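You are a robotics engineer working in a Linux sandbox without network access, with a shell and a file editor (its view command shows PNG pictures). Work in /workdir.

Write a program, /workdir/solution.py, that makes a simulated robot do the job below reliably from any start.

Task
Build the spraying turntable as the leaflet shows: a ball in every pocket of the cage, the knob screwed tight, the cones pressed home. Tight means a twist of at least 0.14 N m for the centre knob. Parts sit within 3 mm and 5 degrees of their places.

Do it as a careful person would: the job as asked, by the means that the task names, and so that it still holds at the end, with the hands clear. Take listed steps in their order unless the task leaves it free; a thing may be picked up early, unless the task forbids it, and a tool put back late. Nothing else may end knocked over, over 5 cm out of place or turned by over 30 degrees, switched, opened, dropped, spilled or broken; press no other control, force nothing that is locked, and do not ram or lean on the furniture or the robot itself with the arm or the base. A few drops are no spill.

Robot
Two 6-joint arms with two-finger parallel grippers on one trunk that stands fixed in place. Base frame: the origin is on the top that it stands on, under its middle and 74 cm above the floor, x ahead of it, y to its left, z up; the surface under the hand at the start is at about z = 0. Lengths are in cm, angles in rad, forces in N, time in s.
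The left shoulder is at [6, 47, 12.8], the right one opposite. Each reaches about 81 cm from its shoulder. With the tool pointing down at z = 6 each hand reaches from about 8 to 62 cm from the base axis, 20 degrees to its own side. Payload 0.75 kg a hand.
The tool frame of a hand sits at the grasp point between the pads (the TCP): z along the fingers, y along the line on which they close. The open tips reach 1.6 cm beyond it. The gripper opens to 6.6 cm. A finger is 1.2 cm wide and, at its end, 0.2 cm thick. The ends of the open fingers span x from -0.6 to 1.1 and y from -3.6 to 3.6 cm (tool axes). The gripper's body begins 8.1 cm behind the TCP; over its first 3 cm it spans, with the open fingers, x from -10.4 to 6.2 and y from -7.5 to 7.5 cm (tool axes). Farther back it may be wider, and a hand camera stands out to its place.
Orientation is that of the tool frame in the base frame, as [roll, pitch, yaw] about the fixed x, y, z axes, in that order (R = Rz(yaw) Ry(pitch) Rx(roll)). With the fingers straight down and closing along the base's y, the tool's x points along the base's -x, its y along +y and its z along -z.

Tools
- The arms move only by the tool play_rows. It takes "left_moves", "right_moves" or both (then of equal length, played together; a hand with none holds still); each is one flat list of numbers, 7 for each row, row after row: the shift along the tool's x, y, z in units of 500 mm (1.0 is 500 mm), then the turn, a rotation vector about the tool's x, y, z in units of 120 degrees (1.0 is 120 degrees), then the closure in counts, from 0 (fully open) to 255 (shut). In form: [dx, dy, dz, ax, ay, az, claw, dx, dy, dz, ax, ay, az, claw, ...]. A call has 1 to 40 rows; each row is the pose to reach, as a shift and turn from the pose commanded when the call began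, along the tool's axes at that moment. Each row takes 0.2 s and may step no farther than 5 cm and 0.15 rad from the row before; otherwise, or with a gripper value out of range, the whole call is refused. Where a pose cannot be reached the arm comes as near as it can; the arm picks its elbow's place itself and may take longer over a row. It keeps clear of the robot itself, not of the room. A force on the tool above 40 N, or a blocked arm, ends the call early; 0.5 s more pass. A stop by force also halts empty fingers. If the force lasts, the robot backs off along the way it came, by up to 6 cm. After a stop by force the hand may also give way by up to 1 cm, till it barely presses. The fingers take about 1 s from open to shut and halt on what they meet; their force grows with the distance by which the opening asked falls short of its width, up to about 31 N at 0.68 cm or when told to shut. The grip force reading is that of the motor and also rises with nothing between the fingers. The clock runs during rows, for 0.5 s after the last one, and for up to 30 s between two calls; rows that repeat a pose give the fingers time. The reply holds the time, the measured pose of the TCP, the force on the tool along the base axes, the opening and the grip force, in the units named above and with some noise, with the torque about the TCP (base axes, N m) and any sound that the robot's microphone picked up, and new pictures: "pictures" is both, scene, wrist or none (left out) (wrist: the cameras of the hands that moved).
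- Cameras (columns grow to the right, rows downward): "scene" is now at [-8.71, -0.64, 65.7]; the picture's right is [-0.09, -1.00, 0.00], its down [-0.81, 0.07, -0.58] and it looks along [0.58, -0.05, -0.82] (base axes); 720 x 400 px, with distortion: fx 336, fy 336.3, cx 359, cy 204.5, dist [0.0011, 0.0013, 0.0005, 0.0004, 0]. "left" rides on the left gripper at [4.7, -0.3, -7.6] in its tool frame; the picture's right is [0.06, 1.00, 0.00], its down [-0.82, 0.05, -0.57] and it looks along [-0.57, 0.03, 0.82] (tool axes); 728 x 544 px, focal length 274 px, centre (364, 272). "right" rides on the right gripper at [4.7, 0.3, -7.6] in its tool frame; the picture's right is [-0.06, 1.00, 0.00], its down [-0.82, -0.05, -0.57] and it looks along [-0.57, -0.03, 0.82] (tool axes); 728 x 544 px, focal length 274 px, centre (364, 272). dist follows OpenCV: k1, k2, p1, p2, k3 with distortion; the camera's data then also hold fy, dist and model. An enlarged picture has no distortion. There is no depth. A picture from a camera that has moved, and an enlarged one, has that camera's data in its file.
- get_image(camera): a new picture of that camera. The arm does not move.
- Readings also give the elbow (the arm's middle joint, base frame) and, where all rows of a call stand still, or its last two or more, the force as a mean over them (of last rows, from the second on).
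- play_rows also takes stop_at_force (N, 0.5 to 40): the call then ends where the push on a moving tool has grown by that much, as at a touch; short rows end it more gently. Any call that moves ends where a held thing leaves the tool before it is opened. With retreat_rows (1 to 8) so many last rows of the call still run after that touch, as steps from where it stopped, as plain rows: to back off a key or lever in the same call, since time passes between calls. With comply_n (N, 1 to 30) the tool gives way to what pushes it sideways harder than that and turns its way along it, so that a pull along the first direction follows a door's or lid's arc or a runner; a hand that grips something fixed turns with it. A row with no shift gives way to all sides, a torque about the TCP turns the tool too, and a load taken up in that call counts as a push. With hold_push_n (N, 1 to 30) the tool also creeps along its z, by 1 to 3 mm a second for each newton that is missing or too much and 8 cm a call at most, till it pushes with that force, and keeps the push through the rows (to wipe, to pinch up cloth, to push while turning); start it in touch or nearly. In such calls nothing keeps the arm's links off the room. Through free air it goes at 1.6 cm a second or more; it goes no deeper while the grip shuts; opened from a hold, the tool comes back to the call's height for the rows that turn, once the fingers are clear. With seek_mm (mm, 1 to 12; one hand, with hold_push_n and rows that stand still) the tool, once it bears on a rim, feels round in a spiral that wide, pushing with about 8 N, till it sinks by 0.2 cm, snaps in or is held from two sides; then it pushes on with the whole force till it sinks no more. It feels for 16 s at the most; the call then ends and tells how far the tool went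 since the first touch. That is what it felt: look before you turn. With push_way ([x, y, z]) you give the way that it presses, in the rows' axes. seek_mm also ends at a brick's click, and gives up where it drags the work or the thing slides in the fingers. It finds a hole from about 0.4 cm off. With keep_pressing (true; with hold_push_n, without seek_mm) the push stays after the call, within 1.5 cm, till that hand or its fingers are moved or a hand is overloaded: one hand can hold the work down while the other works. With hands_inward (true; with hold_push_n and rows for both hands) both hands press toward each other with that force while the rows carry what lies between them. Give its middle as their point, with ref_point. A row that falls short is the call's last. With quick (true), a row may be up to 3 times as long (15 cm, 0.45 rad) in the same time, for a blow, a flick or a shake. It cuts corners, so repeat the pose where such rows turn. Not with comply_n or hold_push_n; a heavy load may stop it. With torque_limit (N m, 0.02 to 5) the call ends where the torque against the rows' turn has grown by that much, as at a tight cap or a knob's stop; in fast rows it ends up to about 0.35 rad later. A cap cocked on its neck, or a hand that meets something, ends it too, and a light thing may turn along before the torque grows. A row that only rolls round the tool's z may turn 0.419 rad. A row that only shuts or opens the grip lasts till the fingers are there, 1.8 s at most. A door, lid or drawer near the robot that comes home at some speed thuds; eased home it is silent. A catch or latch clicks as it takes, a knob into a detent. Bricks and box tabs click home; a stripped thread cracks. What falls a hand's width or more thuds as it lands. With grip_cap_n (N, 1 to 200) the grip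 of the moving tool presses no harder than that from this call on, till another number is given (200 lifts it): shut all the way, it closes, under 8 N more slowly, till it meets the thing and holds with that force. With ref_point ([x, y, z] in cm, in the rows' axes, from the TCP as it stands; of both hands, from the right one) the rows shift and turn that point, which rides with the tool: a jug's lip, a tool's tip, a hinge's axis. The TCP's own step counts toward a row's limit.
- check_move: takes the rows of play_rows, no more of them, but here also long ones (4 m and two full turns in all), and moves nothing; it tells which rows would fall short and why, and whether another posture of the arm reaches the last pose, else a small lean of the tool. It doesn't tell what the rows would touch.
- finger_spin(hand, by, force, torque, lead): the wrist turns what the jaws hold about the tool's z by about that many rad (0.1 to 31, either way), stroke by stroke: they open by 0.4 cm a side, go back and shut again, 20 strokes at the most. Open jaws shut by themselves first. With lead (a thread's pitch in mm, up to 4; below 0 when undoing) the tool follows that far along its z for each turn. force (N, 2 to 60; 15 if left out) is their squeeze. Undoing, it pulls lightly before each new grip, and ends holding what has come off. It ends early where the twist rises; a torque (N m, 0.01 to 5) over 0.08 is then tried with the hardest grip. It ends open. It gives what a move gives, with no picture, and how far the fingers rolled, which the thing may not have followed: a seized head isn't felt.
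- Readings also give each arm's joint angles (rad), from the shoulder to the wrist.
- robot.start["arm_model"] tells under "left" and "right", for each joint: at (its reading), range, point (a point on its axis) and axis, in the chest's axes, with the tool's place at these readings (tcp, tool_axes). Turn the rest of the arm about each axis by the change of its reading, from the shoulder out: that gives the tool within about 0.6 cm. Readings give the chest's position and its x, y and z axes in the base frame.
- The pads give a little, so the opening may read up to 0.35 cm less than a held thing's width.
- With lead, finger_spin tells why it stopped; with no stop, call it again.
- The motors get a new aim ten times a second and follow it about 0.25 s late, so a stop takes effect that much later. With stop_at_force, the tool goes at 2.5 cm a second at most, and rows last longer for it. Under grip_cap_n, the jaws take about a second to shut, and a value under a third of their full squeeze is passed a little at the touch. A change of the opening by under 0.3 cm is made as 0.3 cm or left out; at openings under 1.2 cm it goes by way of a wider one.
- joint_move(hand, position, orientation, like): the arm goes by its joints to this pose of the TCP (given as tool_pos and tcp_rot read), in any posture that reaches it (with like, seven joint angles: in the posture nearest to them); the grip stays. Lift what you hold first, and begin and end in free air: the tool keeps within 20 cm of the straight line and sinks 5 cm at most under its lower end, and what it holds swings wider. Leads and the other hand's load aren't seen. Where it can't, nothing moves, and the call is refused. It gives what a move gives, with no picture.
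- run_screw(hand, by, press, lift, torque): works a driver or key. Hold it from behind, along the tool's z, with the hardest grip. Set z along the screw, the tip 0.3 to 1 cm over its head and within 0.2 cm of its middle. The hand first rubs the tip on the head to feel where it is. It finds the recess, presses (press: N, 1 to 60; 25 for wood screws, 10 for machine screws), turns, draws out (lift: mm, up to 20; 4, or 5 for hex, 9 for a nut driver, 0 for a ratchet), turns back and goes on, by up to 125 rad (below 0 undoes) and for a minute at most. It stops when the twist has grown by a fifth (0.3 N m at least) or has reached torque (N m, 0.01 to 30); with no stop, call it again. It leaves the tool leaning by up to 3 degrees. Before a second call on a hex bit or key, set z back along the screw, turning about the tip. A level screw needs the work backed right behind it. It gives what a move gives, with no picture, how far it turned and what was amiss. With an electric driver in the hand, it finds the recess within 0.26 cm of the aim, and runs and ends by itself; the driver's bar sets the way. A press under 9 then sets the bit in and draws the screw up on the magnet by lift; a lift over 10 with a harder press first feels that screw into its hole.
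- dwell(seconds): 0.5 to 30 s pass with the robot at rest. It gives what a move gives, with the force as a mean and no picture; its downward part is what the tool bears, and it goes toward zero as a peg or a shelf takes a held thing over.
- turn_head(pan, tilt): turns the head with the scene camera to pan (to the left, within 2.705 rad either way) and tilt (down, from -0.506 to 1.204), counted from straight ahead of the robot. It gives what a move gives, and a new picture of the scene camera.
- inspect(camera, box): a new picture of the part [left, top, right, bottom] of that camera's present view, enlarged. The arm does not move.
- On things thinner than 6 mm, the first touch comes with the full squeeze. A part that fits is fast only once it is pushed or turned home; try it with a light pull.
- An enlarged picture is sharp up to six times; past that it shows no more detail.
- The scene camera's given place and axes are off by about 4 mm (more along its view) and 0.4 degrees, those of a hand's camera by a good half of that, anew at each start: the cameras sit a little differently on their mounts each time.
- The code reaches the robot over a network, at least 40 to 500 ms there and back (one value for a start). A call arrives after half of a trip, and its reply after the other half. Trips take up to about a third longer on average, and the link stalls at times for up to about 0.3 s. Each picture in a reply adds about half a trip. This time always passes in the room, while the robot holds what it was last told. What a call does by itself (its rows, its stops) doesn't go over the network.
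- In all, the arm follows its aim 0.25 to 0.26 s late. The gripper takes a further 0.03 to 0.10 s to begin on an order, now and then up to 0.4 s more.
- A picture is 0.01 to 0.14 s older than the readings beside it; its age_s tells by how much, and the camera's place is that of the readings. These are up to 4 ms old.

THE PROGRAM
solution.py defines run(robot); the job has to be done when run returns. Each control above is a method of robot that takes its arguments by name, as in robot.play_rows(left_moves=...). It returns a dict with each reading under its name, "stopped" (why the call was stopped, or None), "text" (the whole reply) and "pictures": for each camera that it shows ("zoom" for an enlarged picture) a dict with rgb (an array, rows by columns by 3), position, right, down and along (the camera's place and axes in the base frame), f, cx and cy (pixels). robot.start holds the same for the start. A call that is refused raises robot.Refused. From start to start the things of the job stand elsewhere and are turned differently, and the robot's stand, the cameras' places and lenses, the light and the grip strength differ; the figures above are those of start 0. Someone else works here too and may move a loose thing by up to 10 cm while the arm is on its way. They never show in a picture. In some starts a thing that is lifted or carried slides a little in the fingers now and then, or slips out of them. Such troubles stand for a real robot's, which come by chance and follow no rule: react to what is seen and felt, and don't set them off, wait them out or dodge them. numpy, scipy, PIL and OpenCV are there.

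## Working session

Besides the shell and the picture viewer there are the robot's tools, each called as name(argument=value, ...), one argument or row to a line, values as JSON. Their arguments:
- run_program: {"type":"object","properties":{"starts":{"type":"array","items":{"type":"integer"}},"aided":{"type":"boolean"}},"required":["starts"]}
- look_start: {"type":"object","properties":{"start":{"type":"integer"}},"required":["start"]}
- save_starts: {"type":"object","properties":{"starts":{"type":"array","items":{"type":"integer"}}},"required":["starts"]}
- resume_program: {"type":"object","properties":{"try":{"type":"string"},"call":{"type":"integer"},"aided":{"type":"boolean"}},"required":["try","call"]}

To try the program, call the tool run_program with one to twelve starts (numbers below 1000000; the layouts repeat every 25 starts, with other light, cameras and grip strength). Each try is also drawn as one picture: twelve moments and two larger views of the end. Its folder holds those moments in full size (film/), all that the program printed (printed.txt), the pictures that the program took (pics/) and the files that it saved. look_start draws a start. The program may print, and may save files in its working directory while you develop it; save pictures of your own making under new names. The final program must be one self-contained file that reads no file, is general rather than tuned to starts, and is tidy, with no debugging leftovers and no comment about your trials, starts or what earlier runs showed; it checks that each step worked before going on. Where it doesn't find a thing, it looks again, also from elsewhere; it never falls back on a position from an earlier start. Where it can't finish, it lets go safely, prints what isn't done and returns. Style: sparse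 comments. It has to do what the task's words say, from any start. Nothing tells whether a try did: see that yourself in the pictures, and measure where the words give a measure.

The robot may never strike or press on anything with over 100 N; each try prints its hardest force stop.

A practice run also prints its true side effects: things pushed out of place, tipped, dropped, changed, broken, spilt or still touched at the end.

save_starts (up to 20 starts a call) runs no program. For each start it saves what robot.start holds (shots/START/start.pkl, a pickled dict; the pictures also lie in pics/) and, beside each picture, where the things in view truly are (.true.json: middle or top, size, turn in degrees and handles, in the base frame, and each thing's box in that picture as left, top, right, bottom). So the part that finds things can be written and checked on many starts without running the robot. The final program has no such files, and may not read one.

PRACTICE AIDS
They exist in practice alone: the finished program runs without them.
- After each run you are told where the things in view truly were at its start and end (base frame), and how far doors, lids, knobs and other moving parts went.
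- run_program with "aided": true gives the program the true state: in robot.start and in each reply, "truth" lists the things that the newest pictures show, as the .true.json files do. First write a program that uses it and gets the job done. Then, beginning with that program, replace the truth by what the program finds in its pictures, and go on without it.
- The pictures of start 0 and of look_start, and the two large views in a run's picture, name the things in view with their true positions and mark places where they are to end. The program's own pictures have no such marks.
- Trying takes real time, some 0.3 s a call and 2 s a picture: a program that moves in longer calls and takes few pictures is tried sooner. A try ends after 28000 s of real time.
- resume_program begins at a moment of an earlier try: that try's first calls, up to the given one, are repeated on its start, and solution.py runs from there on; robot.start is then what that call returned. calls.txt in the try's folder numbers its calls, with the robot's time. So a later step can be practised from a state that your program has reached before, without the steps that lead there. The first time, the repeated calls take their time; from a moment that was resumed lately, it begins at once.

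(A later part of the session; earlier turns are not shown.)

View /tmp/cages.png

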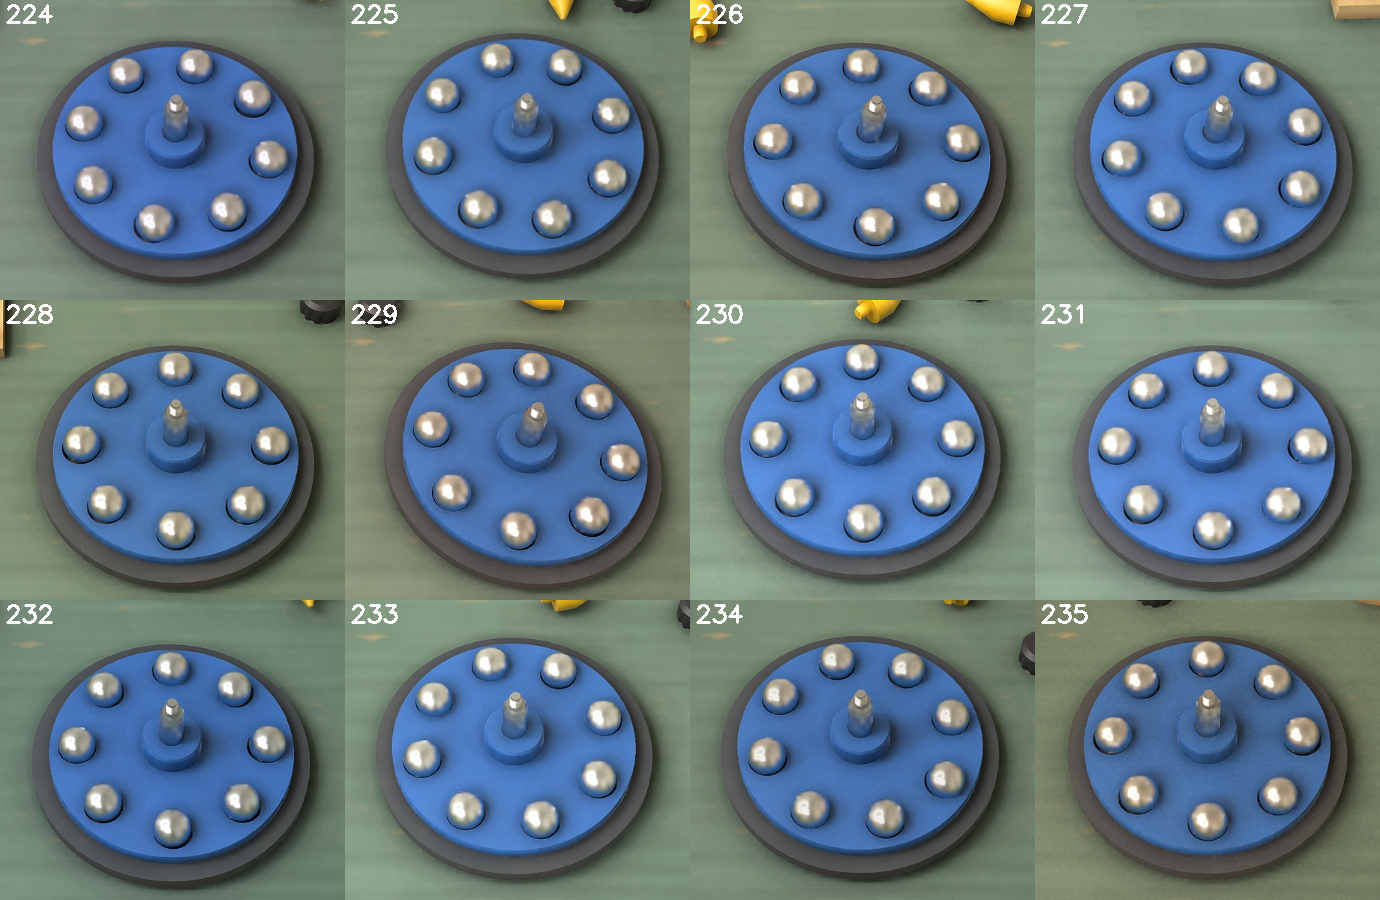

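View /tmp/ends.png

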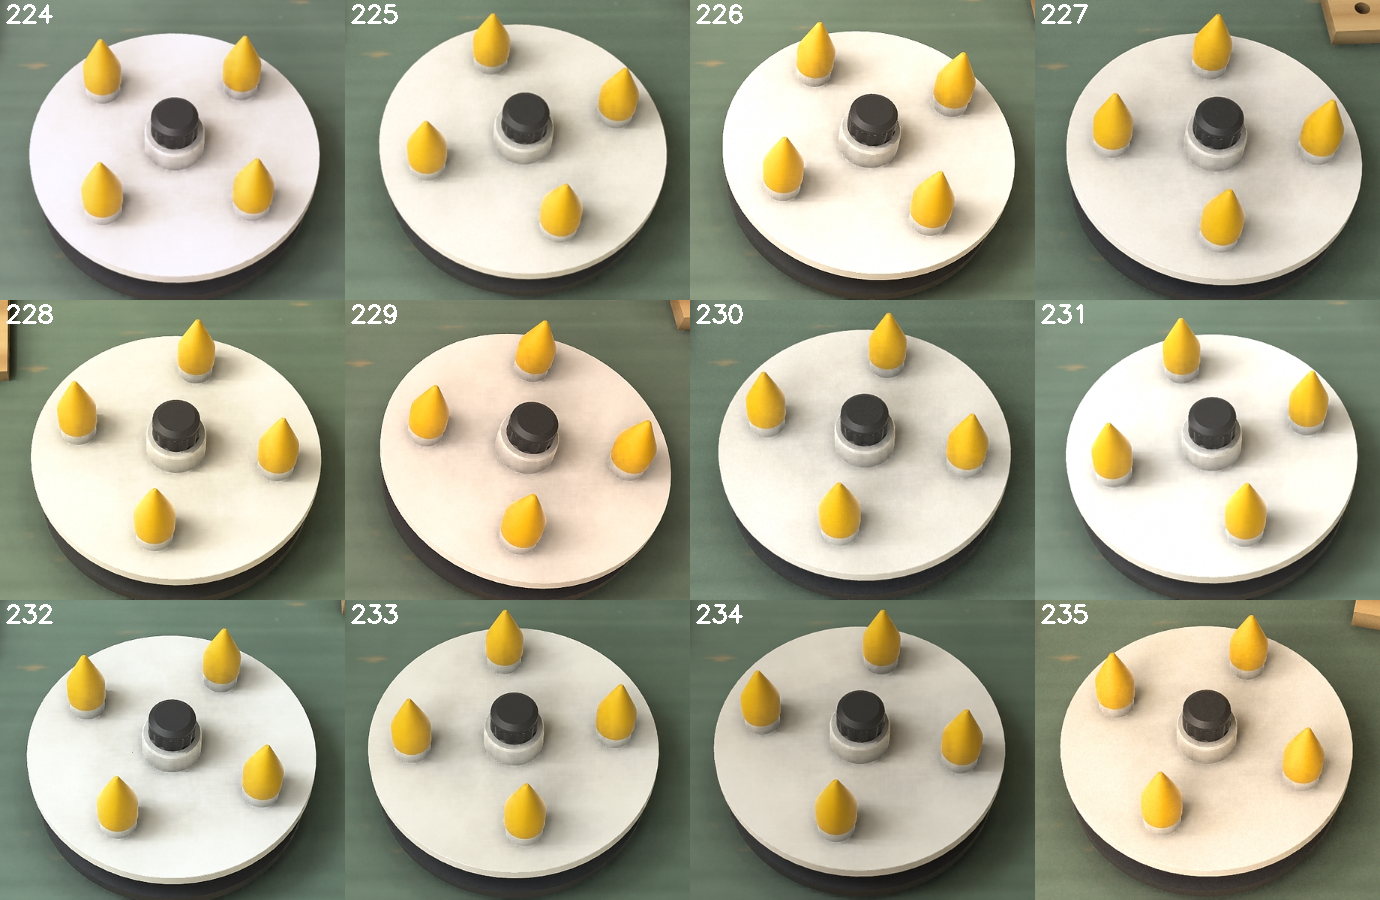

